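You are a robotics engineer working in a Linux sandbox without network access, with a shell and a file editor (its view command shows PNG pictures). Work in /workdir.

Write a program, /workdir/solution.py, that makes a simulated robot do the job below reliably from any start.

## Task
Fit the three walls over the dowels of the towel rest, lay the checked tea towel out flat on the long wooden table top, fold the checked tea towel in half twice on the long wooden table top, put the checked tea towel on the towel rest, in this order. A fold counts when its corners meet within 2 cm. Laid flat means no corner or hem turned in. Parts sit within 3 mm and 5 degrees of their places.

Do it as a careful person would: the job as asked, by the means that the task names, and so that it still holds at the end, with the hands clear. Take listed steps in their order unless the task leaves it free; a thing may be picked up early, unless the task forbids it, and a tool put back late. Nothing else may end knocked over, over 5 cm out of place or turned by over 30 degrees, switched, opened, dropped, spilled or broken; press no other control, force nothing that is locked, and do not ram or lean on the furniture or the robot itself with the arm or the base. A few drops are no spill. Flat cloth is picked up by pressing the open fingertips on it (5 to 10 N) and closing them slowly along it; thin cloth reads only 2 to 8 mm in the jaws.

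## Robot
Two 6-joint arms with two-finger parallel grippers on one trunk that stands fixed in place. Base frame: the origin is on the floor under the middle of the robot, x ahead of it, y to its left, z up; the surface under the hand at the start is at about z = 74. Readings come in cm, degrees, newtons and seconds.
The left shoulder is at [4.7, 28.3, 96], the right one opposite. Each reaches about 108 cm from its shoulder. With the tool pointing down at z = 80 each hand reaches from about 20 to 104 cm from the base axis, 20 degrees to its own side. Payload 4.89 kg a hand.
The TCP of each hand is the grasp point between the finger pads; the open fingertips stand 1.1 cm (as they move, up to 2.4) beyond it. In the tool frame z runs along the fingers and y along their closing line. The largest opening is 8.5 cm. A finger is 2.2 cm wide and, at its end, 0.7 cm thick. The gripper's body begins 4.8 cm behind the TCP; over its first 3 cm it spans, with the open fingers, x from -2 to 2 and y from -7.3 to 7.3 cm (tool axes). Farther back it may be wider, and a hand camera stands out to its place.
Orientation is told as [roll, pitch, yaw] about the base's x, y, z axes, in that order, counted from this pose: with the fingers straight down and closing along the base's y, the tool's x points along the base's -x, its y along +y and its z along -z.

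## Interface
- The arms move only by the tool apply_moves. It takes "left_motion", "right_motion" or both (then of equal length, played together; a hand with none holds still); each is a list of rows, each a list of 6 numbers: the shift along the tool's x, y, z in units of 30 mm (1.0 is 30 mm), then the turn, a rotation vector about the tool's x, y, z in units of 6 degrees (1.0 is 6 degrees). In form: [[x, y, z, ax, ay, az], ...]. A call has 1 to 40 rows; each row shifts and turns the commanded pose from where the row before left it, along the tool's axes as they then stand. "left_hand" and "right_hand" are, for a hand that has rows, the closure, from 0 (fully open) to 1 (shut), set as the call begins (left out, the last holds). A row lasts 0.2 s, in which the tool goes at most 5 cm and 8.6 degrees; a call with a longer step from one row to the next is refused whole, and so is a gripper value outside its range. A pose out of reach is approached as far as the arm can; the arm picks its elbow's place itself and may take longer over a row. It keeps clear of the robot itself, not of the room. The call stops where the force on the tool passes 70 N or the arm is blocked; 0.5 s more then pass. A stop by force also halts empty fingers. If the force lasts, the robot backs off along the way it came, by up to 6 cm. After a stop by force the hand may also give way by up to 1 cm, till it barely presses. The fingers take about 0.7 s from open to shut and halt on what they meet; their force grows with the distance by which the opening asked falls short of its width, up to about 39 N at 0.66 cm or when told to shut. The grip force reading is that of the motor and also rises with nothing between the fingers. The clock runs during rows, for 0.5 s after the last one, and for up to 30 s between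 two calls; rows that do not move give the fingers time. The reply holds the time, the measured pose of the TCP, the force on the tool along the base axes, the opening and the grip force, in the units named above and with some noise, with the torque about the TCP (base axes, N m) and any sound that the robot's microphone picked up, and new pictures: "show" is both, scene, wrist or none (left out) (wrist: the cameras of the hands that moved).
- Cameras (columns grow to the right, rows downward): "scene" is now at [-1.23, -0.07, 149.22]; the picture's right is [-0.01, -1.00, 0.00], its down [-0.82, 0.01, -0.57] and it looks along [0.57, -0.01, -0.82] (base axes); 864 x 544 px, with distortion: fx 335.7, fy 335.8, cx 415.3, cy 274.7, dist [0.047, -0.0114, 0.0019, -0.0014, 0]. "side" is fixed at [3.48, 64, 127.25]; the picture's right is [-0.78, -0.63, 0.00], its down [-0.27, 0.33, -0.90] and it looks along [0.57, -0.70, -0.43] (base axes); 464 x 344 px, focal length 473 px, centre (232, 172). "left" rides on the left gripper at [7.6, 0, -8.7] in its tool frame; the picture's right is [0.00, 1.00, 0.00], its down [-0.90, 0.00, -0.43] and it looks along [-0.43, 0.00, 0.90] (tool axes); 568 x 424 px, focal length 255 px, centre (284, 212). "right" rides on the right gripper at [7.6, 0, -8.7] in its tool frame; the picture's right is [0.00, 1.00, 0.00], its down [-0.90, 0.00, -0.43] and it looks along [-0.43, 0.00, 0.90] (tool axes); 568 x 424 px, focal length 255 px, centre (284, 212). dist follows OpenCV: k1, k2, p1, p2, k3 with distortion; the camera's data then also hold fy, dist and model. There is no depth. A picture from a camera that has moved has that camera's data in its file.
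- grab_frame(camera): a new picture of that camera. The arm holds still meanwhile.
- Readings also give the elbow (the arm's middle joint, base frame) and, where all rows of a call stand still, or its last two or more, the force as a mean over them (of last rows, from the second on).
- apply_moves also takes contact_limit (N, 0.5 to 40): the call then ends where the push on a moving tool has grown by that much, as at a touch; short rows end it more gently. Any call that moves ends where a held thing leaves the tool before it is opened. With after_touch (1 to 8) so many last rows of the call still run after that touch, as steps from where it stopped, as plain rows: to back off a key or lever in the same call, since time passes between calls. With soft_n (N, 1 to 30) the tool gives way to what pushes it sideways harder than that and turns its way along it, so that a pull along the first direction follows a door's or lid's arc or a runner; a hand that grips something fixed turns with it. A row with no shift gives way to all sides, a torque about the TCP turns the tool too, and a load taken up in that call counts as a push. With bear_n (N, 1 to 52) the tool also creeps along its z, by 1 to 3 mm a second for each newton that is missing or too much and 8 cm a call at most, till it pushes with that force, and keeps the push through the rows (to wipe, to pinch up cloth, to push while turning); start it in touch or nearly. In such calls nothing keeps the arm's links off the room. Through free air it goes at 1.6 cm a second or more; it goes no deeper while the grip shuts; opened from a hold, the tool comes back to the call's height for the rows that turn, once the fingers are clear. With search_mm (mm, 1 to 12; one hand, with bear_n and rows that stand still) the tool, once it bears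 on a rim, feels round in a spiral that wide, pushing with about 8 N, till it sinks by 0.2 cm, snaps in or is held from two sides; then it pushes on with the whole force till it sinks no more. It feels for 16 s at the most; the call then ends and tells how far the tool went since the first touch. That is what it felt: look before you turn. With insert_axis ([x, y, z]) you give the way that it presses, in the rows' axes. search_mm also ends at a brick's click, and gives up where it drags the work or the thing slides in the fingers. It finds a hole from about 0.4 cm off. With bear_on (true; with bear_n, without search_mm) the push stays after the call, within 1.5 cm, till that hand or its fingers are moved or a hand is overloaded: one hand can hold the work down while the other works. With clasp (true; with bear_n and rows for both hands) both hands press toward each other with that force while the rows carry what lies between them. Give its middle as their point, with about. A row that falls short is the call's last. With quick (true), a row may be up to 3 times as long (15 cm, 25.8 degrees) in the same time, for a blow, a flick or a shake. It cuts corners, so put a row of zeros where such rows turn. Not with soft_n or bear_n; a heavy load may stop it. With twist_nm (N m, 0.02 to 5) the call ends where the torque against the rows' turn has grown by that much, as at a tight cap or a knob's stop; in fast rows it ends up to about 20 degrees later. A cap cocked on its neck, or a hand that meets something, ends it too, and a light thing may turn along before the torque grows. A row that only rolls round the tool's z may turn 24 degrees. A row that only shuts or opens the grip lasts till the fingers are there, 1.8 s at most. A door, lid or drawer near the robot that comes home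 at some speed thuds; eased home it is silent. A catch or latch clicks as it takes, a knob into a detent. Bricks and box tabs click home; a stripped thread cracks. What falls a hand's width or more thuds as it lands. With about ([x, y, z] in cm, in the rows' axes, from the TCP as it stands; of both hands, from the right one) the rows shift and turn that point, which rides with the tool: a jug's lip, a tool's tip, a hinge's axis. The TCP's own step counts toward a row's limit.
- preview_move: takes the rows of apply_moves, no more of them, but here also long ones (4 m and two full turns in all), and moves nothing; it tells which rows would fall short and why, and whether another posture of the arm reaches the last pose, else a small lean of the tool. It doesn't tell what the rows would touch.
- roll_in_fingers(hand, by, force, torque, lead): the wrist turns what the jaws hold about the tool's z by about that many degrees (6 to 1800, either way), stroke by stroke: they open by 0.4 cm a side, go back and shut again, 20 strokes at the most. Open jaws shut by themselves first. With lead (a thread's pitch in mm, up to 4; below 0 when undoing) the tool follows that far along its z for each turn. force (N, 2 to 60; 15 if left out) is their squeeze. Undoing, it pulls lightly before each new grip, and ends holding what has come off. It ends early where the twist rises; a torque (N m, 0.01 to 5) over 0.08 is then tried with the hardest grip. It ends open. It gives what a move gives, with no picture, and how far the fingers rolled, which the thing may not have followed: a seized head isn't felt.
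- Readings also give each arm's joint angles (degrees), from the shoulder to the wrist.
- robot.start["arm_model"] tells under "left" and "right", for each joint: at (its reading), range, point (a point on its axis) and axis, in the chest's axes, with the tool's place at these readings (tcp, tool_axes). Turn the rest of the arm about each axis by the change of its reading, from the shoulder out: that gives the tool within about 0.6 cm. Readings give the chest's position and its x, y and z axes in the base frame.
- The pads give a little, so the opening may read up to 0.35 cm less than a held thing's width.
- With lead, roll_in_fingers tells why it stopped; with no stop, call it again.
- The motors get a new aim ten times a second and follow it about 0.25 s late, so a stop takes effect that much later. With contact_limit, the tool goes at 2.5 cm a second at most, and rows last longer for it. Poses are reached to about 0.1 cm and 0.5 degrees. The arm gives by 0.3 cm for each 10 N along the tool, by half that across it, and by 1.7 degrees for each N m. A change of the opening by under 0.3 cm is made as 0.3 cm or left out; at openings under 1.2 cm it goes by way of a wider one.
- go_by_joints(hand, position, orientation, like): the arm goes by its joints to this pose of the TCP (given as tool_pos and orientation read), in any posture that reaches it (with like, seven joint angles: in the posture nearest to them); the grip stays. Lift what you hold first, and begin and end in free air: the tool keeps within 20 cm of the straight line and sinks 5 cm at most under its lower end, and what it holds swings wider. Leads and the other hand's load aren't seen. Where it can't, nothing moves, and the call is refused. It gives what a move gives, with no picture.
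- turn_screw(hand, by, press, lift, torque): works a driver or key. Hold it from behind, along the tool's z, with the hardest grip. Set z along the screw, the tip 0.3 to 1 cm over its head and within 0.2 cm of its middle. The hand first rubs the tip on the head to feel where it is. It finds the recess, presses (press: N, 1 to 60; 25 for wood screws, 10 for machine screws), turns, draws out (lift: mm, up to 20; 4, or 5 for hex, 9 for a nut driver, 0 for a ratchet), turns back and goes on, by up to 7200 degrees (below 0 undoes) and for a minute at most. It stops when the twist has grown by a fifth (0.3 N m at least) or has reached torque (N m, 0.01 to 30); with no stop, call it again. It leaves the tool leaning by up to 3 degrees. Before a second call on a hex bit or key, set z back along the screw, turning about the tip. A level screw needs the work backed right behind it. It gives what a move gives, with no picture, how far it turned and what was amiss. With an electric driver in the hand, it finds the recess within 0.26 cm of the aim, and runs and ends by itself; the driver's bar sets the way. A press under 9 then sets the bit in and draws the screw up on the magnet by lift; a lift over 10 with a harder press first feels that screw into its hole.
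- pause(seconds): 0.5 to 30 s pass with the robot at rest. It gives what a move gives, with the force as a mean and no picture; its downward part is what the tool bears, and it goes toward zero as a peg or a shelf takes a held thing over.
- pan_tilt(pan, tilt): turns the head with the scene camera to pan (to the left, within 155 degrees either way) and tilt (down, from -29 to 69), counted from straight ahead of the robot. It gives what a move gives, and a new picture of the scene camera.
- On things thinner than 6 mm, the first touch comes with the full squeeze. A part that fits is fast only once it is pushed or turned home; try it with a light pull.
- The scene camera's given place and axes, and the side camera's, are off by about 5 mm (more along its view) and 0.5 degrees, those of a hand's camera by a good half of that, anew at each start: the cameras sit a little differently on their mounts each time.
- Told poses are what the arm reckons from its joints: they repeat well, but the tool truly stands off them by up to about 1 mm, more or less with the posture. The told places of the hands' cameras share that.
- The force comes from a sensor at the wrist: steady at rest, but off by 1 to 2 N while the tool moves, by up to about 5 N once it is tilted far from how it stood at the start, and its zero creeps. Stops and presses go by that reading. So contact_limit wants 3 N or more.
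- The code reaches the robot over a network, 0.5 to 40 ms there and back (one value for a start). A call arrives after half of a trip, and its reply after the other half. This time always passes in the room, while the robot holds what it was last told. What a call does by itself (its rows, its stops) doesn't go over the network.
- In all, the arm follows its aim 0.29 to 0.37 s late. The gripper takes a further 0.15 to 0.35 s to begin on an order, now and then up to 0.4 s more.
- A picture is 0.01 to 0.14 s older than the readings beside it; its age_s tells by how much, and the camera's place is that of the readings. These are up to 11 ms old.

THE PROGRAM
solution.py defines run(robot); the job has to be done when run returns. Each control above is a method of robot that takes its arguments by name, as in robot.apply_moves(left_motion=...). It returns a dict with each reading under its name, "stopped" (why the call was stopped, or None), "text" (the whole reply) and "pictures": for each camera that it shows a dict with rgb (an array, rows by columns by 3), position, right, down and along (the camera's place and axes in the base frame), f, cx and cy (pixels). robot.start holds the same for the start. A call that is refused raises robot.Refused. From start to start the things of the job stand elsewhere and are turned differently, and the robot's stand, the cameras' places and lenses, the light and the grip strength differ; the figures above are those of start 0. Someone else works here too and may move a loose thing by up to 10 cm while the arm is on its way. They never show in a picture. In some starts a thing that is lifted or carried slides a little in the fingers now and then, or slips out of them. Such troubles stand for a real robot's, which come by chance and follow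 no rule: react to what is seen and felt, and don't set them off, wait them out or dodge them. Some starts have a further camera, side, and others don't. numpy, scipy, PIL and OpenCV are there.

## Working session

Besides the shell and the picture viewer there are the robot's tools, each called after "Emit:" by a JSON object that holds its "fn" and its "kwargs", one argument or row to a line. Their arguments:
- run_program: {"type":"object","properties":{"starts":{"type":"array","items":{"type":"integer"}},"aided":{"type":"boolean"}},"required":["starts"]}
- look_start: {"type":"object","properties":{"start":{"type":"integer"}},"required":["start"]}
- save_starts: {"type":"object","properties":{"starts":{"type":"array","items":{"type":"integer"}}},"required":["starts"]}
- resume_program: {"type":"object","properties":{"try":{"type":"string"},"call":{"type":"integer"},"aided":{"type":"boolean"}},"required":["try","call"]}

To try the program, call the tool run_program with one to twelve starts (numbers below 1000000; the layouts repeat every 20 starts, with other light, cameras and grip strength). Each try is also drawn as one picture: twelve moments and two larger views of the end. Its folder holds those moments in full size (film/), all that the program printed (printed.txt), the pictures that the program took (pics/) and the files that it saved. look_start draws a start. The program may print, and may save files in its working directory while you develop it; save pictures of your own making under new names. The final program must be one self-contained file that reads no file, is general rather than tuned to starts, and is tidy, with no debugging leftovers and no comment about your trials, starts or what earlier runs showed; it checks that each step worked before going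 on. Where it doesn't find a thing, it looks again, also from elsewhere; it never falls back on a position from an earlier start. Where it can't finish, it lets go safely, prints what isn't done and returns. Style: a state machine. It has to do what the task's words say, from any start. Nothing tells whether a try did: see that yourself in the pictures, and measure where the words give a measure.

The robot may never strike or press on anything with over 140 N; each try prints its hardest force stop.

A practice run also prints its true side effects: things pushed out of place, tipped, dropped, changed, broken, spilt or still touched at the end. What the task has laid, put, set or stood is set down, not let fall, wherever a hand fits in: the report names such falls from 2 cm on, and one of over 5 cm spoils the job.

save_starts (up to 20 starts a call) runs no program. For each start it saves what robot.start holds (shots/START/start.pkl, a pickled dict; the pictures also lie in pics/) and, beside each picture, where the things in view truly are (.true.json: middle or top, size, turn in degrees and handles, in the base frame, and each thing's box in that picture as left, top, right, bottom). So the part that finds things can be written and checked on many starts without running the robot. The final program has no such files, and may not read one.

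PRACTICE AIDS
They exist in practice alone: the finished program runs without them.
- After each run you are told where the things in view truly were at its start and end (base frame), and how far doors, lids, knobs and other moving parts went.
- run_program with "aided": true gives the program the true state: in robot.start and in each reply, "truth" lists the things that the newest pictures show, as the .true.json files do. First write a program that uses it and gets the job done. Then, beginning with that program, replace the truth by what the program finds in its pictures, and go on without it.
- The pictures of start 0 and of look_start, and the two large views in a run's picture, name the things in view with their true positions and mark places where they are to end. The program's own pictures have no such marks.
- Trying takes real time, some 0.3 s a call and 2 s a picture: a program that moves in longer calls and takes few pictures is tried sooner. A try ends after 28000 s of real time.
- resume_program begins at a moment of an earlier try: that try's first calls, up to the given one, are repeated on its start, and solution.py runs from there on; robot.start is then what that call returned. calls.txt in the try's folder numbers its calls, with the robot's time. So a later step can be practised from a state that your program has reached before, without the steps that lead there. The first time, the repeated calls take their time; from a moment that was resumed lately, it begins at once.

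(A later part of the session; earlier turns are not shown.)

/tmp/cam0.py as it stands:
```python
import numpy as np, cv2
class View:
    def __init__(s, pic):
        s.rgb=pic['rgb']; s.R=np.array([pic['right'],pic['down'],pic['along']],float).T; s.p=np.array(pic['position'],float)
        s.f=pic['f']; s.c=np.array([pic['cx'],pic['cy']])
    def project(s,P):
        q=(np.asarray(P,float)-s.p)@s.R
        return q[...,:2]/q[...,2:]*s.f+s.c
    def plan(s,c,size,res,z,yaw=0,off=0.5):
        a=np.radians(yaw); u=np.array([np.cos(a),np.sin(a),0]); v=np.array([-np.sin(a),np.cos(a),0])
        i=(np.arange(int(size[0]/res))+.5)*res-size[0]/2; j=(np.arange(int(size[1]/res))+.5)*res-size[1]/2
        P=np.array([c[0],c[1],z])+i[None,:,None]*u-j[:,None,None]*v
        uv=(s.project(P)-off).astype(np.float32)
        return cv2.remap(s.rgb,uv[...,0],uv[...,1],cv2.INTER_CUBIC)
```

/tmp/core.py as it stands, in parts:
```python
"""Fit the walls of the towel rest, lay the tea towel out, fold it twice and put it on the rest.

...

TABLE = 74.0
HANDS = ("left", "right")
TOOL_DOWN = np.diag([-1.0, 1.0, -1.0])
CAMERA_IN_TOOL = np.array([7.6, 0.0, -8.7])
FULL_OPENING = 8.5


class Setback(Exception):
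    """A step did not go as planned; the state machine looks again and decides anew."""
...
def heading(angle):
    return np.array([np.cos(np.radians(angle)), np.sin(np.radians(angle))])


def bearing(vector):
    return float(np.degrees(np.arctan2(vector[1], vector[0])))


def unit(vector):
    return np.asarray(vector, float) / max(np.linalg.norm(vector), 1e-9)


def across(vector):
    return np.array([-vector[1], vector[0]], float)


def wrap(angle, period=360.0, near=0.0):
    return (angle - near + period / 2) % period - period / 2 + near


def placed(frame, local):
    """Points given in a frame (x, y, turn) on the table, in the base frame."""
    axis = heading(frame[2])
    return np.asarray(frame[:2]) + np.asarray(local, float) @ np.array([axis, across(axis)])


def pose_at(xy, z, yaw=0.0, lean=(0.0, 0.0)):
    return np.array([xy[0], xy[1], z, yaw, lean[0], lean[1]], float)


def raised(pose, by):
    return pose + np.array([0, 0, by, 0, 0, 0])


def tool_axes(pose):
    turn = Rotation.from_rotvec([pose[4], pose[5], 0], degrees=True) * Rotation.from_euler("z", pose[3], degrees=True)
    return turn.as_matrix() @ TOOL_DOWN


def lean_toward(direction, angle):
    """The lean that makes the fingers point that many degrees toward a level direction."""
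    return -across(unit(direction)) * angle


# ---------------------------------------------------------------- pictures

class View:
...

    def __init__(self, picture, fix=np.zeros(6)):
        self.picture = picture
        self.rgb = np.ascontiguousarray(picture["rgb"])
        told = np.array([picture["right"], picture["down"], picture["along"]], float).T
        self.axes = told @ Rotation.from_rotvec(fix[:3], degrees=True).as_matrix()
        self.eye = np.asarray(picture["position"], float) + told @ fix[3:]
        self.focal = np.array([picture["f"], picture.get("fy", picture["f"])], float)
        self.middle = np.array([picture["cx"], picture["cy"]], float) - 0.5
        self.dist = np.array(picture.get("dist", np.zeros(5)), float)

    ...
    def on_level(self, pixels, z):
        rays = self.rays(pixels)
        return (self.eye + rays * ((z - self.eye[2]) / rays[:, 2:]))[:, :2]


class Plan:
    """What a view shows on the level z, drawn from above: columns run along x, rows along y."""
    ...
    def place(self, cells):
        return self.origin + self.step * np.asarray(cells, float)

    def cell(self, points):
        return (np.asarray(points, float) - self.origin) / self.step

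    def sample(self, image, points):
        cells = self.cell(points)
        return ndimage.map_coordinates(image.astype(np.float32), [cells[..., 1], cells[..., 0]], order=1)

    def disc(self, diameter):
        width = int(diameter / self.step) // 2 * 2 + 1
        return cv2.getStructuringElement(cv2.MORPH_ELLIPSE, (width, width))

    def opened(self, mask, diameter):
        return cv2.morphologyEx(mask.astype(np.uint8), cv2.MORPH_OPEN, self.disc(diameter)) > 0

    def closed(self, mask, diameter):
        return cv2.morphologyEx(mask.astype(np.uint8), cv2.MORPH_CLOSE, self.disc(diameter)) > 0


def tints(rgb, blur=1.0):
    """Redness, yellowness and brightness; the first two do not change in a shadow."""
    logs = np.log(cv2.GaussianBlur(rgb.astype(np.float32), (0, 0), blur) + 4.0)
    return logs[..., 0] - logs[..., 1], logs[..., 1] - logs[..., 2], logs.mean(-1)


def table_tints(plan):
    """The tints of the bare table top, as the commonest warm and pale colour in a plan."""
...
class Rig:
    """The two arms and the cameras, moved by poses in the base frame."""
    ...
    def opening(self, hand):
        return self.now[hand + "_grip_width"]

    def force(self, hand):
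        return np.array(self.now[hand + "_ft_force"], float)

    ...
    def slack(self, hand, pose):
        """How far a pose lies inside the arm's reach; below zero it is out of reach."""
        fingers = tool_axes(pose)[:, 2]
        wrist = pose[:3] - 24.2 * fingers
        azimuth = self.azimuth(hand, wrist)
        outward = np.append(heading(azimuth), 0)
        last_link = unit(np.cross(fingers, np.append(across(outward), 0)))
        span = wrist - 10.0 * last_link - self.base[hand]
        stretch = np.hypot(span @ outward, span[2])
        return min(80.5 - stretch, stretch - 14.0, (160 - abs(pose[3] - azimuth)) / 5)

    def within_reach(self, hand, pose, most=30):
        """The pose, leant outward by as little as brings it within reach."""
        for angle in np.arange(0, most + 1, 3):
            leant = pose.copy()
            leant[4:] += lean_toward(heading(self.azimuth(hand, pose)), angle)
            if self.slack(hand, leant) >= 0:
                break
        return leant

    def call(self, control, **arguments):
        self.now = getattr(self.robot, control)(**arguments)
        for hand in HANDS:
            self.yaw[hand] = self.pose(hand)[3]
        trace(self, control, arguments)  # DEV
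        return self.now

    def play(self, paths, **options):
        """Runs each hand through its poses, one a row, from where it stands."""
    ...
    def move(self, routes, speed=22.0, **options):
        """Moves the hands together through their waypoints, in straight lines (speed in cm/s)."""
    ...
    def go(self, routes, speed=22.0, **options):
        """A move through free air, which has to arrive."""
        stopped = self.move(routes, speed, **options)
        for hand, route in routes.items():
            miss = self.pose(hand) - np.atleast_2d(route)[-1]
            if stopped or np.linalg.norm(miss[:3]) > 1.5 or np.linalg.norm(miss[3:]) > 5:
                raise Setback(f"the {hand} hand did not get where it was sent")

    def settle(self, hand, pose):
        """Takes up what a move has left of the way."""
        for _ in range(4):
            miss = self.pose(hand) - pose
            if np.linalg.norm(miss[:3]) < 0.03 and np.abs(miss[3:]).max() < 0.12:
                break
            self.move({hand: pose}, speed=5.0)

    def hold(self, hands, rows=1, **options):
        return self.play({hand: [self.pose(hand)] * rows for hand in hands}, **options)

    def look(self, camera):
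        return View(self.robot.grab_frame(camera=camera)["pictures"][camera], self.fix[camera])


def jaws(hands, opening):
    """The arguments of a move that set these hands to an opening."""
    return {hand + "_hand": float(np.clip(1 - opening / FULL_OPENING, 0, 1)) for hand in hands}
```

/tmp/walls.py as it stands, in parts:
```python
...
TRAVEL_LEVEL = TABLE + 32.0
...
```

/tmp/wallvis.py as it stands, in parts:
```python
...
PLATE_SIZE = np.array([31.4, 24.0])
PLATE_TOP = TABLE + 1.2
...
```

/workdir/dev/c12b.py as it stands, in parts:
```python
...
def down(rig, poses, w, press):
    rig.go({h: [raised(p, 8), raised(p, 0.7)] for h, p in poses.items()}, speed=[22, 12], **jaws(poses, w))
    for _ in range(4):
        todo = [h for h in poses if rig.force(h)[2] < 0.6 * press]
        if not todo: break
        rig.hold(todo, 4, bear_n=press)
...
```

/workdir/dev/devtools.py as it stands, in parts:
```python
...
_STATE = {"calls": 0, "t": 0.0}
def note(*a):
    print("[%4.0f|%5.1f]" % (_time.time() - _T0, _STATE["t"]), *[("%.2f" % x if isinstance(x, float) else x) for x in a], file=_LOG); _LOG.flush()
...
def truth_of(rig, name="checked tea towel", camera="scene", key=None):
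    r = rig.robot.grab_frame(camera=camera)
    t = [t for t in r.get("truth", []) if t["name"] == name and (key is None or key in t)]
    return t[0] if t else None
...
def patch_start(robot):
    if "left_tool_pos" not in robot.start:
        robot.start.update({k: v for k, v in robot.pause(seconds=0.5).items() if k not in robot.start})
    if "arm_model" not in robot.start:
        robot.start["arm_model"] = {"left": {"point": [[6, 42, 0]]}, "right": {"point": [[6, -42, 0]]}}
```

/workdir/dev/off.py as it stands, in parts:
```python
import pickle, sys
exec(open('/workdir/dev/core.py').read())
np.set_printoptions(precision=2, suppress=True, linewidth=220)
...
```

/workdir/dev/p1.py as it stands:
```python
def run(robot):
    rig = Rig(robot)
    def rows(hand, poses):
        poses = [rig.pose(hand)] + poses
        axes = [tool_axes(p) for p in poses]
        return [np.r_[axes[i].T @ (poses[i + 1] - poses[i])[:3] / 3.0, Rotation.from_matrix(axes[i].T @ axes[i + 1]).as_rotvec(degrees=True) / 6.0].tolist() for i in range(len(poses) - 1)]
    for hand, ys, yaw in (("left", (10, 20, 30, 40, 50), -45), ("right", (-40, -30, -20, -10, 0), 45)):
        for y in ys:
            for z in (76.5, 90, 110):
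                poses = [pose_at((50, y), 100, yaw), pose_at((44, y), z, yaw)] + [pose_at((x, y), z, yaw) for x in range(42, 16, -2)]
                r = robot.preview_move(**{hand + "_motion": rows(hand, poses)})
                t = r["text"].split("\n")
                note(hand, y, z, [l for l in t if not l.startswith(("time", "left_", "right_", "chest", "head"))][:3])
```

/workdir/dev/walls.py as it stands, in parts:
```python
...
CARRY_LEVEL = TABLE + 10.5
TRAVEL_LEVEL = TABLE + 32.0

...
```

```bash
cd /workdir
mkdir -p old; mv dev/c[0-9]*.py dev/cx.py dev/cy.py dev/e?.py dev/t?.py dev/cam0.py dev/lib0.py dev/p1.py old/; cp dev/core.py old/core0.py; cp dev/walls.py old/walls0.py
python3 - <<'E'
s=open('/workdir/dev/core.py').read()
s=s.replace("FULL_OPENING = 8.5\n","FULL_OPENING = 8.5\nFINGERTIP = 2.4\nABOVE_FINGERS = 243\n")
s=s.replace('''    def __init__(self, picture, fix=np.zeros(6)):
        self.picture = picture
        self.rgb = np.ascontiguousarray(picture["rgb"])
''','''    def __init__(self, picture, fix=np.zeros(6), rows=None):
        self.picture = picture
        self.rgb = np.ascontiguousarray(picture["rgb"][:rows])
''')
s=s.replace('''    def within_reach(self, hand, pose, most=30):
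        """The pose, leant outward by as little as brings it within reach."""
        for angle in np.arange(0, most + 1, 3):
            leant = pose.copy()
            leant[4:] += lean_toward(heading(self.azimuth(hand, pose)), angle)
            if self.slack(hand, leant) >= 0:
                break
        return leant
''','''    def tip(self, hand):
        """The hand's pose, told for the point where its shut fingertips meet."""
        pose = self.pose(hand)
        return pose + np.append(FINGERTIP * tool_axes(pose)[:, 2], np.zeros(3))

    def behind_tip(self, hand, tip):
        """The hand's pose for a pose of its fingertips, leant outward as far as its reach demands."""
        azimuth = self.azimuth(hand, tip)
        for angle in range(0, 60, 2):
            pose = pose_at(tip, tip[2], np.clip(tip[3], azimuth - 155, azimuth + 155),
                           tip[4:] + lean_toward(heading(azimuth), angle))
            pose[:3] -= FINGERTIP * tool_axes(pose)[:, 2]
            if self.slack(hand, pose) >= 0:
                break
        return pose
''')
s=s.replace('''        return min(80.5 - stretch, stretch - 14.0, (160 - abs(pose[3] - azimuth)) / 5)
''','''        return 80.5 - stretch
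''')
s=s.replace('''        self.now = getattr(self.robot, control)(**arguments)
''','''        try:
            self.now = getattr(self.robot, control)(**arguments)
        except self.robot.Refused as refusal:
            raise Setback(f"a move was refused: {refusal}") from refusal
''')
s=s.replace('''        stopped = self.move(routes, speed, **options)
        for hand, route in routes.items():
            miss = self.pose(hand) - np.atleast_2d(route)[-1]
            if stopped or np.linalg.norm(miss[:3]) > 1.5 or np.linalg.norm(miss[3:]) > 5:
                raise Setback(f"the {hand} hand did not get where it was sent")
''','''        self.move(routes, speed, **options)
        self.check_arrival(routes)

    def glide(self, routes, speed=18.0, **options):
        """Moves the fingertips together through their waypoints, starting and ending gently."""
        routes = {hand: np.vstack([self.tip(hand), np.atleast_2d(route)]) for hand, route in routes.items()}
        legs = np.array([np.diff(route, axis=0) for route in routes.values()])
        times = np.r_[0, np.cumsum(np.maximum(np.linalg.norm(legs[..., :3], axis=-1) / speed,
                                              np.linalg.norm(legs[..., 3:], axis=-1) / 36.0).max(0) + 1e-3)]
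        count, excess = int(times[-1] / 0.2) + 3, np.inf
        while excess > 1 and count < 400:
            pace = np.minimum(np.minimum(np.arange(count), np.arange(count)[::-1]) + 1, 3)
            moments = times[-1] * np.cumsum(pace) / pace.sum()
            paths = {hand: [self.behind_tip(hand, tip) for tip in
                            np.transpose([np.interp(moments, times, column) for column in route.T])]
                     for hand, route in routes.items()}
            steps = np.array([np.diff([self.pose(hand)] + path, axis=0) for hand, path in paths.items()])
            excess = max(np.linalg.norm(steps[..., :3], axis=-1).max() / 4.8,
                         np.linalg.norm(steps[..., 3:], axis=-1).max() / 8.3)
            count = int(count * excess) + 1
        self.play(paths, **options)
        self.check_arrival(paths)

    def travel(self, tips, **options):
        """Rises, crosses and sinks to these poses of the fingertips."""
        routes = {}
        for hand, tip in tips.items():
            here = self.tip(hand)
            level = max(tip[2], min(here[2], TRAVEL_LEVEL))
            routes[hand] = [raised(here, max(min(level, TRAVEL_LEVEL) - here[2], 0)), raised(tip, level - tip[2]), tip]
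        self.glide(routes, 22.0, **options)

    def check_arrival(self, routes):
        for hand, route in routes.items():
            miss = self.pose(hand) - np.atleast_2d(route)[-1]
            if self.now["stopped"] or np.linalg.norm(miss[:3]) > 1.5 or np.linalg.norm(miss[3:]) > 5:
                note("   short", hand, self.pose(hand), np.atleast_2d(route)[-1], self.now["text"][-300:])  # DEV
                raise Setback(f"the {hand} hand did not get where it was sent")
''')
s=s.replace('''    def look(self, camera):
        return View(self.robot.grab_frame(camera=camera)["pictures"][camera], self.fix[camera])
''','''    def look(self, camera, rows=None):
        return View(self.robot.grab_frame(camera=camera)["pictures"][camera], self.fix[camera], rows)
''')
s=s.replace("TABLE = 74.0\n","TABLE = 74.0\nTRAVEL_LEVEL = TABLE + 20.0\n")
open('/workdir/dev/core.py','w').write(s)
E
cat > dev/clothvis.py <<'E'


# ---------------------------------------------------------------- seeing the towel

TOWEL = np.array([45.0, 30.0])
QUADRANTS = np.array([[-1, -1], [1, -1], [1, 1], [-1, 1]])


def find_table_edge(view, rest):
    """How far ahead the table's near edge lies, between the robot and the rest."""
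    plan = Plan(view, ((rest[0] - 14 + 13) / 2, 5), (rest[0] - 14 - 13, 70), 0.25, TABLE)
    _, yellow, bright = tints(plan.rgb)
    profile = np.median(bright + yellow, axis=0)
    return float(plan.place([np.argmax(profile[6:] - profile[:-6]) + 3, 0])[0])


class Outline:
    """The towel as a view shows it on a level: the largest patch of red squares and the lines between them."""

    def __init__(self, view, middle, size, z=TABLE + 0.3):
        self.plan = plan = Plan(view, middle, size, 0.2, z)
        table = table_tints(Plan(view, view.on_level([view.middle], z)[0], 100, 1.0, z))
        red, yellow, bright = tints(plan.rgb, 0.7)
        self.red = plan.opened(plan.seen & (bright > 2.8) & (red - yellow - table[0] + table[1] > 0.48), 0.6)
        labels, count = ndimage.label(cv2.dilate(self.red.astype(np.uint8), plan.disc(2.2)))
        patch = labels == 1 + np.argmax(ndimage.sum(self.red, labels, range(1, max(count, 1) + 1)))
        self.mask = ndimage.binary_fill_holes(plan.closed(self.red & patch, 2.2))
        self.points = plan.place(np.argwhere(self.mask)[:, ::-1])
        self.area = len(self.points) * plan.step ** 2
        self.whole = not (patch & ~ndimage.binary_erosion(plan.seen)).any()

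    def tip(self, outward, among=None):
        """The point that lies farthest in a direction, and the direction from it into the cloth."""
        points = self.points if among is None else self.points[among]
        if not len(points):
            raise Setback("the towel is not where it was seen")
        reach = points @ unit(outward)
        point = points[reach > reach.max() - 0.15].mean(0)
        around = self.points[np.linalg.norm(self.points - point, axis=1) < 4.5]
        return point, bearing(around.mean(0) - point)

    def around(self, point, radius):
        return np.linalg.norm(self.points - point, axis=1) < radius

    def sheet(self):
        return Sheet(self)

    def grid_turn(self, point, radius, direction):
        """The direction of the white lines around a point, against a direction: from -45 to 45."""
        shade = cv2.GaussianBlur(self.red.astype(np.float32), (0, 0), 1.5)
        slope = cv2.Sobel(shade, cv2.CV_32F, 1, 0) + 1j * cv2.Sobel(shade, cv2.CV_32F, 0, 1)
        slope = slope[self.mask][self.around(point, radius)]
        return wrap(np.degrees(np.angle(np.sum(slope ** 4))) / 4 - direction, 90)


class Sheet:
    """The rectangle round an outline. Its own x runs about along the base's, whichever side is longer."""

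    def __init__(self, outline):
        self.outline = outline
        turn = wrap(cv2.minAreaRect(outline.points.astype(np.float32))[2], 90)
        local = placed([0, 0, -turn], outline.points)
        low, high = np.percentile(local, [0.5, 99.5], axis=0)
        self.size = (high - low) / 0.99 + outline.plan.step
        self.frame = np.append(placed([0, 0, turn], (low + high) / 2), turn)
        self.tips = [outline.tip(placed([0, 0, turn], quadrant)) for quadrant in QUADRANTS]
        self.corners = np.array([point for point, _ in self.tips])
        depth = ndimage.distance_transform_edt(~outline.mask) * outline.plan.step
        ends = QUADRANTS * self.size / 2
        self.dent = max(outline.plan.sample(depth, placed(self.frame, np.linspace(a, b, 40))).max()
                        for a, b in zip(ends, np.roll(ends, 1, axis=0)))

    def measures(self, size, under, over, dent):
        """Whether the outline fills a rectangle of this size."""
        return bool((self.size > size - under).all() and (self.size < size + over).all() and self.dent < dent)

    def on_side(self, outward, along=0.0):
        """The point of the outline on one side (a unit vector in the sheet's frame), this far from its middle."""
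        local = placed([0, 0, -self.frame[2]], self.outline.points - self.frame[:2])
        strip = np.abs(local @ across(outward) - along) < 1.5
        return placed(self.frame, np.max(local[strip] @ outward) * np.asarray(outward) + along * across(outward))

    def on_middle_line(self, outward):
        """The point where the white line nearest to the middle of a side runs into that side."""
        end = self.on_side(outward)
        inward = -placed([0, 0, self.frame[2]], outward)
        offsets = np.arange(-2.4, 2.41, 0.1)
        grid = end + np.linspace(0.6, 4.5, 14)[:, None, None] * inward + offsets[:, None] * across(inward)
        redness = ndimage.uniform_filter1d(self.outline.plan.sample(self.outline.red, grid).mean(0), 9)
        return end + offsets[np.argmin(redness)] * across(inward)
E
cat > dev/cloth.py <<'E'


# ---------------------------------------------------------------- handling the towel

PRESS = 7.0
EMPTY = 0.12
DRAG = 6.0
HANG_LEVEL = TABLE + 56.0
TENT = 42.0
PARKING = {"left": pose_at((42, 50), TABLE + 32), "right": pose_at((42, -32), TABLE + 32)}
SIDE = {"left": 1, "right": -1}


class Folder:
    """Lays the towel out beside the rest, folds it and puts it on the rest."""

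    def __init__(self, rig, rest, edge):
        self.rig, self.rest, self.edge = rig, rest, edge
        near = np.clip(edge + 9, 35, 54)
        self.middle = np.array([near + TOWEL[1] / 2, rest[1] + 19.5 + TOWEL[0] / 2])
        self.last_seen = None
        self.twist = {}

    # ---- looking

    def level_at(self, point):
        return PLATE_TOP if self.rim_distance(point) < 0 else TABLE

    def rim_distance(self, point):
        """How far a point lies outside the rest's plate; inside it is below zero."""
        return np.max(np.abs(placed([0, 0, -self.rest[2]], point[:2] - self.rest[:2])) - PLATE_SIZE / 2)

    def search(self):
        """Where the towel is, as the head sees it or else a hand."""
        rig = self.rig
        rig.travel(PARKING, **jaws(HANDS, FULL_OPENING))
        lookouts = [("left", y) for y in (40, 10)] + [("right", y) for y in (-20, -50)]
        for camera, y in [("scene", 0)] + lookouts:
            if camera in HANDS:
                rig.travel(dict(PARKING, **{camera: pose_at((self.edge + 20, y), TABLE + 42)}))
            outline = Outline(rig.look(camera), (self.edge + 26, 5), (70, 130))
            if outline.area > 100:
                return outline.points.mean(0)
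        raise Setback("the towel was not found")

    def survey(self):
        """The whole towel as a hand sees it from above."""
        rig = self.rig
        for height in (41, 41, 47, 47):
            over = self.search() if self.last_seen is None else self.last_seen
            hand, other = HANDS if over[1] > self.rest[1] + 12 else HANDS[::-1]
            rig.travel({other: PARKING[other]}, **jaws([other], FULL_OPENING))
            eye = pose_at((max(over[0], 36), over[1]), TABLE + height)
            eye[:2] -= 0.9 * (height + 11) * across(np.radians(rig.behind_tip(hand, eye)[4:])) * 0.5
            rig.travel({hand: eye}, **jaws([hand], FULL_OPENING))
            outline = Outline(rig.look(hand, ABOVE_FINGERS), over, 90, self.level_at(over) + 0.3)
            self.last_seen = (outline.points.min(0) + outline.points.max(0)) / 2 if outline.area > 100 else None
            sketch("survey", outline, rig)  # DEV
            if self.last_seen is not None and outline.whole:
                return outline
        self.last_seen = None
        raise Setback("the towel was not seen whole")

    # ---- gripping

    def pinch(self, tips, opening, steps=1, clearance=0.9):
        """Presses the open fingertips down at these poses and shuts them; returns the hands that got nothing."""
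        rig, hands = self.rig, list(tips)
        rig.glide({hand: raised(tip, clearance) for hand, tip in tips.items()}, 14.0, **jaws(hands, opening))
        for _ in range(4):
            hovering = [hand for hand in hands if rig.force(hand)[2] < 0.6 * PRESS]
            if hovering:
                rig.hold(hovering, 4, bear_n=PRESS)
        for width in np.linspace(opening, 0, steps + 1)[1:]:
            rig.hold(hands, bear_n=PRESS, **jaws(hands, width))
        rig.move({hand: raised(rig.pose(hand), 2) for hand in hands}, 8.0, **jaws(hands, 0))
        note("   pinched", opening, [(h, rig.opening(h), rig.now[h + "_grasp_force"]) for h in hands])  # DEV
        return [hand for hand in hands if rig.opening(hand) < EMPTY]

    def take_corners(self, corners, inset, opening):
        """Takes corners (hand -> point, direction into the cloth, direction that it will have) along their middles.

        Returns for each hand the yaw at which the cloth leaves it in that later direction.
        """
        rig = self.rig
        turns, aims = {}, {}
        for hand, (point, inward, later) in corners.items():
            inward = wrap(inward, near=later)
            turns[hand] = wrap((inward + later) / 2, 180, rig.azimuth(hand, point) - 30 * SIDE[hand]) - (inward + later) / 2
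            aims[hand] = (point, inward)
        for attempt in range(3):
            rig.travel({hand: pose_at(point + inset * heading(inward), TABLE + 12, inward + turns[hand])
                        for hand, (point, inward) in aims.items()}, **jaws(aims, FULL_OPENING))
            tips = {}
            for hand, (point, inward) in aims.items():
                close = Outline(rig.look(hand, ABOVE_FINGERS), point, 20, self.level_at(point) + 0.3)
                seen, direction = close.tip(-heading(inward), close.around(point, 5.0))
                sketch("close", close, rig, [(seen, direction)])  # DEV
                if np.linalg.norm(seen - point) > 4.0:
                    raise Setback("the towel is not where it was seen")
                direction = wrap(direction, near=inward)
                aims[hand] = (seen, direction)
                tips[hand] = pose_at(seen + (inset + 0.4 * attempt) * heading(direction), self.level_at(seen),
                                     direction + turns[hand])
            aims = {hand: aims[hand] for hand in self.pinch(tips, opening + 0.7 * attempt, clearance=1.3)}
            if not aims:
                return {hand: later + turns[hand] for hand, (_, _, later) in corners.items()}
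        raise Setback("a corner would not come into the fingers")

    def check_hold(self, hands=HANDS):
        if any(self.rig.opening(hand) < EMPTY for hand in hands):
            raise Setback("the towel slipped out of the fingers")

    def let_go(self, hands, opening, away=(0, 0)):
        rig = self.rig
        rig.hold(hands, **jaws(hands, opening))
        shift = np.r_[away, 0, 0, 0, 0]
        rig.glide({hand: [raised(rig.tip(hand) + shift, by) for by in (2.5, 14)] for hand in hands}, 14.0)

    # ---- two hands on one edge

    def span(self):
        return np.linalg.norm((self.rig.tip("left") - self.rig.tip("right"))[:3])

    def line(self):
        """The direction from the right hand to the left."""
        return bearing(self.rig.tip("left") - self.rig.tip("right"))

    def carry(self, waypoints, line, yaws, span, speed, lean=(0.0, 0.0)):
        """Takes the middle between the hands through waypoints (x, y, z); the lean comes in over the last two."""
        shares = np.clip(np.arange(len(waypoints)) - len(waypoints) + 3, 0, 2) / 2
        self.rig.glide({hand: [pose_at(np.asarray(point[:2]) + SIDE[hand] * span / 2 * heading(line), point[2],
                                       yaws[hand], share * np.asarray(lean))
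                               for point, share in zip(waypoints, shares)] for hand in HANDS}, speed)
        self.check_hold()

    def stretch(self):
        """Draws the hands apart until the cloth between them is taut; returns how far apart they then are."""
        rig = self.rig
        pull = np.r_[heading(self.line()) * (57 - self.span()) / 2, 0, 0, 0, 0]
        rig.move({hand: rig.pose(hand) + SIDE[hand] * pull for hand in HANDS}, 2.4, contact_limit=3)
        note("   stretched", self.span(), rig.force("left"), rig.force("right"))  # DEV
        self.check_hold()
        return self.span()

    def hang_point(self, end, direction, drop, level=TABLE, drag=DRAG):
        """Where the hands begin so that cloth which hangs by drop ends laid out behind the point end."""
        return np.append(end - (drop + drag) * direction, level + drop + 3)

    def lay(self, end, direction, drop, line, yaws, span, level=TABLE, drag=DRAG, low=0.4, lean=0.0):
        """Lets the hanging cloth touch down, drags it straight and lays it out behind the hands."""
        way = ((drop + drag, drop + 1), (drop - 4, drop - 4), (3, 3), (0, low))
        self.rig.hold(HANDS, 3)
        report("   hanging", self.rig)  # DEV
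        self.carry([np.append(end - back * direction, level + height) for back, height in way], line, yaws, span,
                   9.0, lean_toward(-direction, lean))

    # ---- laying the towel flat

    def draw_out(self, outline):
        """Lifts the heap by its sharpest tip and drags it, which leaves a corner trailing."""
        rig = self.rig
        tips = [outline.tip(heading(angle)) for angle in range(0, 360, 20)]

        def awkwardness(tip):
            point, inward = tip
            grip = point + 2.5 * heading(inward)
            return (outline.around(point, 4.0).mean() * outline.area
                    + 10 * max(6.0 - abs(self.rim_distance(grip)), 0) + 10 * max(self.edge + 5 - grip[0], 0)
                    + 10 * max(35 - grip[0], 0) + 3 * max(-rig.slack("left", pose_at(grip, TABLE + 12)), 0))

        point, inward = min(tips, key=awkwardness)
        rig.travel({"right": PARKING["right"]})
        yaw = self.take_corners({"left": (point, inward, inward)}, 2.5, 5.0)["left"]
        x, y = self.drag_lane(), self.middle[1]
        rig.glide({"left": [raised(rig.tip("left"), 18), pose_at((x, y + 18), HANG_LEVEL, yaw)]}, 20.0)
        self.check_hold(["left"])
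        rig.glide({"left": [pose_at((x, y + shift), TABLE + height, yaw)
                            for shift, height in ((18, 51), (-13, 26), (-19, 3))]}, 14.0)
        self.let_go(["left"], 5.5)
        self.last_seen = np.array([x, y - 5])

    def drag_lane(self):
        return max(self.edge + 19, 45)

    def lay_diagonal(self, outline):
        """Hangs the towel by its trailing corner, takes the opposite one and lays it down doubled over."""
        rig = self.rig
        x, y = self.drag_lane(), self.middle[1]
        yaws = self.take_corners({"left": (*outline.tip([0, 1]), -90)}, 2.0, 4.6)
        rig.glide({"left": [pose_at(rig.tip("left")[:2] - [0, 8], TABLE + 22, yaws["left"]),
                            pose_at((x, y - 21), HANG_LEVEL, yaws["left"])]}, 20.0)
        self.check_hold(["left"])
        rig.glide({"left": [pose_at((x, y + shift), TABLE + height, yaws["left"])
                            for shift, height in ((-21, 52), (18, 24))]}, 14.0)
        self.check_hold(["left"])
        rig.travel({"right": pose_at((x, y - 12), TABLE + 26, 90)}, **jaws(["right"], FULL_OPENING))
        tail = Outline(rig.look("right", ABOVE_FINGERS), (x, y - 10), 50)
        sketch("tail", tail, rig, [tail.tip([0, -1])])  # DEV
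        yaws.update(self.take_corners({"right": (*tail.tip([0, -1]), 90)}, 2.0, 4.6))
        end, back = self.middle - [TOWEL[1] / 2, 3], np.array([-1.0, 0])
        self.carry([self.hang_point(end, back, 24)], 90, yaws, min(self.span(), 38), 16.0)
        span = self.stretch()
        self.lay(end, back, 24, 90, yaws, span - 2)
        self.let_go(HANDS, 5.5)
        self.last_seen = end + [12, 0]
        return span

    def open_out(self, outline):
        """Takes the upper flap of the doubled towel by its long edge and lays the towel out from it."""
        right, left = outline.tip([0, -1]), outline.tip([0, 1])
        along = unit(left[0] - right[0])
        outward, centre = -across(along), (left[0] + right[0]) / 2
        side = np.sign(outline.grid_turn(centre + 9 * outward, 6.0, bearing(along)))
        flap = outline.tip(outward + 0.2 * side * -along, (outline.points - centre) @ along * -side > -2)
        note("   flap", outline.grid_turn(centre + 9 * outward, 6.0, bearing(along)), flap, (flap[0] - centre) @ outward)  # DEV
        if (flap[0] - centre) @ outward < 14:
            raise Setback("the towel shows no free flap")
        self.lay_from({"left": left, "right": flap} if side > 0 else {"left": flap, "right": right}, 1, 2.0, 4.6)

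    def lay_from(self, corners, way, inset, opening):
        """Takes two corners of a long edge, and lays the towel out away from the robot (way 1) or toward it (-1)."""
        direction = np.array([way, 0.0])
        yaws = self.take_corners({hand: (*corners[hand], -SIDE[hand] * (90 + 45 * way)) for hand in HANDS},
                                 inset, opening)
        drop = TOWEL[1] - 1.5
        end = self.middle + (TOWEL[1] / 2 - 1) * direction
        end[0] = min(end[0], self.edge + 42)
        span = min(self.span() - 2, 36)
        start = (self.rig.tip("left") + self.rig.tip("right"))[:3] / 2
        hang = self.hang_point(end, direction, drop)
        self.carry([np.append((2 * start + hang)[:2] / 3, TABLE + 20), hang], 90, yaws, span, 16.0)
        span = self.stretch()
        self.lay(end, direction, drop, 90, yaws, span - 0.8)
        self.let_go(HANDS, 5.5)
        self.last_seen = end - 14 * direction
        self.trailing = -way

    def lay_again(self, sheet, side):
        """Lays the towel out anew from its near (side -1) or far (1) edge."""
        right, left = (sheet.tips[0], sheet.tips[3]) if side < 0 else (sheet.tips[1], sheet.tips[2])
        self.lay_from({"left": left, "right": right}, side, 1.5, 4.2)

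    # ---- folding

    def fold_across(self, sheet):
        """Pinches up the middles of both long edges, so that the halves hang together, and lays them down."""
        rig = self.rig
        near, far = sheet.on_middle_line([-1, 0]), sheet.on_middle_line([1, 0])
        line = bearing(far - near)
        tips = {"right": pose_at(near + 0.9 * heading(line), TABLE, line),
                "left": pose_at(far - 0.9 * heading(line), TABLE, line)}
        rig.travel({hand: raised(tip, 10) for hand, tip in tips.items()}, **jaws(HANDS, 4.4))
        if self.pinch(tips, 4.4, steps=2):
            raise Setback("the middle of the towel did not come into the fingers")
        yaws, span, drop = {hand: 0.0 for hand in HANDS}, self.span(), TOWEL[0] / 2 - 2.5
        end, direction = self.middle - [0, TOWEL[0] / 2 - 3], np.array([0, -1.0])
        self.carry([np.append((near + far) / 2, TABLE + 0.6 * drop), self.hang_point(end, direction, drop, drag=9)],
                   0, yaws, span, 9.0)
        self.lay(end, direction, drop, 0, yaws, span, drag=9, low=0.6)
        self.let_go(HANDS, 3.0, 1.5 * direction)
        self.last_seen = end + [0, 9]

    def fold_along(self, sheet):
        """Raises the crease's middle so that both layers stand as a tent, grips its other end and folds over it."""
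        rig = self.rig
        crease, hem = sheet.on_side([0, -1]), sheet.on_side([0, 1])
        inward, line = unit(crease - hem), bearing(hem - crease)
        yaws = {"right": line, "left": line - 180}
        pivot = np.append(hem + 0.5 * inward, TABLE + 1.2)
        length = np.linalg.norm(crease - hem) - 0.5

        def on_ridge(hand, along, below, slope):
            up, out = np.append(inward, 0), np.array([0, 0, 1.0])
            cos, sin = heading(slope)
            point = pivot + along * (cos * up + sin * out) + below * (sin * up - cos * out)
            return pose_at(point, point[2], yaws[hand], lean_toward(inward, slope))

        grip = pose_at(crease - 0.7 * inward, TABLE, line)
        rig.travel({"right": raised(grip, 10), "left": on_ridge("left", 1.0, -9, TENT)}, **jaws(["right"], 4.4))
        if self.pinch({"right": grip}, 4.4, steps=2):
            raise Setback("the crease did not come into the fingers")
        rig.glide({"right": [on_ridge("right", length, 2.3, slope) for slope in np.linspace(10, TENT, 5)]}, 10.0)
        self.check_hold(["right"])
        rig.glide({"left": [on_ridge("left", 3.0, below, TENT) for below in (-4, 2.3)]}, 8.0, **jaws(["left"], 5.0))
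        report("   tent", rig, "left")  # DEV
        for width in (2.5, 0):
            rig.hold(["left"], **jaws(["left"], width))
        note("   squeezed", rig.opening("left"), rig.now["left_grasp_force"])  # DEV
        self.check_hold()
        rise = lambda slope: length * (heading(TENT)[1] - heading(slope)[1])
        rig.glide({hand: [raised(on_ridge(hand, along, 2.3, slope), rise(slope)) for slope in np.linspace(TENT, 0, 6)[1:]]
                   for hand, along in (("right", length), ("left", 3.0))}, 10.0)
        yaws, span, drop = {"right": 90.0, "left": -90.0}, self.span(), TOWEL[1] / 2 - 2.3
        direction = np.array([-1.0, 0])
        end = np.array([self.middle[0] - 12, max((crease + hem)[1] / 2, self.middle[1] - 10)])
        self.carry([self.hang_point(end, direction, drop)], 90, yaws, span, 9.0)
        self.lay(end, direction, drop, 90, yaws, span, low=1.2, lean=25)
        self.let_go(HANDS, 3.0, 1.5 * direction)
        self.last_seen = end + [6, 0]

    def put_on_rest(self, sheet):
        """Takes the folded towel by its last crease and lays it between the rest's walls."""
        rig = self.rig
        turn, reach = sheet.frame[2], sheet.size[1] / 2 - 2.5
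        tips = {hand: pose_at(sheet.on_side([-1, 0], -SIDE[hand] * reach) + 1.0 * heading(turn), TABLE + 0.5,
                              turn - 90 * SIDE[hand]) for hand in HANDS}
        rig.travel({hand: raised(tip, 10) for hand, tip in tips.items()}, **jaws(HANDS, 4.6))
        if self.pinch(tips, 4.6, steps=2):
            raise Setback("the folded towel did not come into the fingers")
        span, drop = self.span(), TOWEL[1] / 2 - 2.0
        start = (rig.tip("left") + rig.tip("right"))[:2] / 2
        self.carry([np.append(start + along * heading(turn), TABLE + height) for along, height in ((4, 10), (11, 15), (12, 21))],
                   turn + 90, {hand: tip[3] for hand, tip in tips.items()}, span, 9.0)
        turn = wrap(self.rest[2] + 90, 180)
        yaws, direction = {hand: turn - 90 * SIDE[hand] for hand in HANDS}, -heading(turn)
        centre = placed(self.rest, [0, -0.9])
        end = centre + (TOWEL[1] / 4 - 2) * direction
        hang = self.hang_point(end, direction, drop, PLATE_TOP, 8)
        self.carry([np.append(hang[:2], TABLE + 21), hang], turn + 90, yaws, span, 12.0)
        self.lay(end, direction, drop, turn + 90, yaws, span, PLATE_TOP, 8, low=1.0, lean=15)
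        self.let_go(HANDS, 3.0, 1.0 * direction)
        self.last_seen = centre
E
cat >> dev/devtools.py <<'E'

_N = {"n": 0}
def report(tag, rig, camera="scene"):
    """truth of the towel, from a fresh picture"""
    if "truth" not in rig.robot.start: return None
    t = truth_of(rig, camera=camera)
    if t is None: note(tag, "no truth"); return None
    return tell(tag, t)
def tell(tag, t):
    K = np.array(t["own_corners"])
    note(tag, t["own_corners"], t["lies_open"], t.get("top_z"), "gaps", [round(float(np.linalg.norm(K[i] - K[j])), 1) for i, j in ((0, 1), (3, 2), (0, 3), (1, 2), (0, 2), (1, 3))])
    return K
_look = Rig.look
def _look2(self, camera, rows=None):
    r = self.robot.grab_frame(camera=camera)
    self.truth = r.get("truth", [])
    return View(r["pictures"][camera], self.fix[camera], rows)
Rig.look = _look2
def sketch(tag, outline, rig, tips=()):
    plan = outline.plan
    im = np.clip(plan.rgb, 0, 255).astype(np.uint8)[..., ::-1].copy()
    k = 3 if tag == "close" else 1
    im = cv2.resize(im, None, fx=k, fy=k, interpolation=cv2.INTER_LINEAR)
    P = lambda p: tuple(int(round(v)) for v in (plan.cell(p[:2]) + 0.5) * k - 0.5)
    c, _ = cv2.findContours(cv2.resize(outline.mask.astype(np.uint8), None, fx=k, fy=k, interpolation=0), 0, 1)
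    cv2.drawContours(im, c, -1, (0, 200, 0), 1)
    t = [t for t in getattr(rig, "truth", []) if t["name"] == "checked tea towel"]
    if t:
        for p in t[0]["own_corners"]: cv2.circle(im, P(np.array(p)), 3, (255, 0, 0), -1)
        if tag == "survey": tell("   seen", t[0])
    for p, d in tips: cv2.arrowedLine(im, P(p), P(p + 4 * heading(d)), (0, 255, 255), 1)
    if tag == "survey": im = im[65:-65, 65:-65]
    im = np.ascontiguousarray(np.rot90(im[::-1]))
    _N["n"] += 1
    cv2.putText(im, "%d %s %.0f" % (_N["n"], tag, _STATE["t"]), (3, 16), 0, 0.55, (0, 0, 0), 3); cv2.putText(im, "%d %s %.0f" % (_N["n"], tag, _STATE["t"]), (3, 16), 0, 0.55, (255, 255, 255), 1)
    cv2.imwrite("sk_%03d_%s.png" % (_N["n"], tag), im)
E
cat > dev/k1.py <<'E'
def run(robot):
    patch_start(robot)
    rig = Rig(robot)
    t = [t for t in robot.start["truth"] if t["name"] == "towel rest" and "centre" in t][0]
    rest = np.array([*t["centre"][:2], t["yaw"]])
    edge = find_table_edge(View(robot.start["pictures"]["scene"]), rest)
    f = Folder(rig, rest, edge); note("edge", edge, f.middle)
    state, lays = "heap", 0
    while rig.now["time"] < LIMIT:
        try:
            o = f.survey(); s = o.sheet()
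            note(state, "area", o.area, "size", s.size, "dent", s.dent, s.frame)
            if state == "heap": f.draw_out(o); state = "drawn"
            elif state == "drawn": state = "doubled" if f.lay_diagonal(o) > 45 else "heap"
            elif state == "doubled": f.open_out(o); state, lays = "laid", 0
            elif state == "laid":
                a, b = (s.corners[[0, 3]] if f.trailing < 0 else s.corners[[1, 2]])
                if s.measures(TOWEL[::-1], 1.5, 1.5, 1.3): f.fold_across(s); state = "half"
                elif np.linalg.norm(a - b) > 39 and lays < 4: f.lay_again(s, f.trailing); lays += 1
                else: state = "heap"
            elif state == "half":
                if not s.measures(np.array([30, 22.5]), 2.0, 1.5, 2.0): break
                f.fold_along(s); state = "quarter"
            elif state == "quarter":
                if not s.measures(np.array([15, 22.5]), 2.5, 2.0, 2.0): break
                f.put_on_rest(s); state = "put"
            else: break
        except Setback as e:
            note("SETBACK", state, e)
            try:
                held = [h for h in HANDS if 0.12 < rig.opening(h) < 2]
                if held: rig.glide({h: pose_at(rig.tip(h), TABLE + 3, rig.tip(h)[3]) for h in held})
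                f.let_go(HANDS, 5.5)
            except Setback as e: note("again", e); break
            state = "heap"; f.last_seen = None
LIMIT = 420
E
cat > dev/build.py <<'E'
import sys,re
parts=['core','wallvis','walls','clothvis','cloth']
main=sys.argv[1]
src=''.join(open(f'/workdir/dev/{p}.py').read() for p in parts)
if main=='final':
    src+=open('/workdir/dev/job.py').read()
    src=''.join(l for l in src.splitlines(True) if not l.rstrip().endswith('# DEV'))
else:
    src+=open('/workdir/dev/job.py').read() if main.startswith('j') else ''
    src+='\n\n'+open('/workdir/dev/devtools.py').read()+open(f'/workdir/dev/{main}.py').read()+'\n'+'\n'.join(sys.argv[2:])+'\n'
compile(src,'solution.py','exec')
open('/workdir/solution.py','w').write(src)
E
sed -i 's/^TRAVEL_LEVEL = TABLE + 32.0$//' dev/walls.py; python3 dev/build.py k1; python3 -m pyflakes solution.py 2>&1 | head
```

```text
python3.13: No module named pyflakes
```

```bash
cd /workdir; ls; ls dev; wc -l dev/*.py solution.py
```

```text
dev
old
pics
runs
shots
solution.py
start0
v
build.py
cloth.py
clothvis.py
core.py
devtools.py
k1.py
last.py
mk.sh
mont.py
off.py
w1.py
walls.py
wallvis.py
wr.py
    12 dev/build.py
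   323 dev/cloth.py
    90 dev/clothvis.py
   320 dev/core.py
    69 dev/devtools.py
    36 dev/k1.py
     9 dev/last.py
    20 dev/mont.py
     7 dev/off.py
    12 dev/w1.py
   182 dev/walls.py
   183 dev/wallvis.py
     9 dev/wr.py
  1207 solution.py
  2479 total
```

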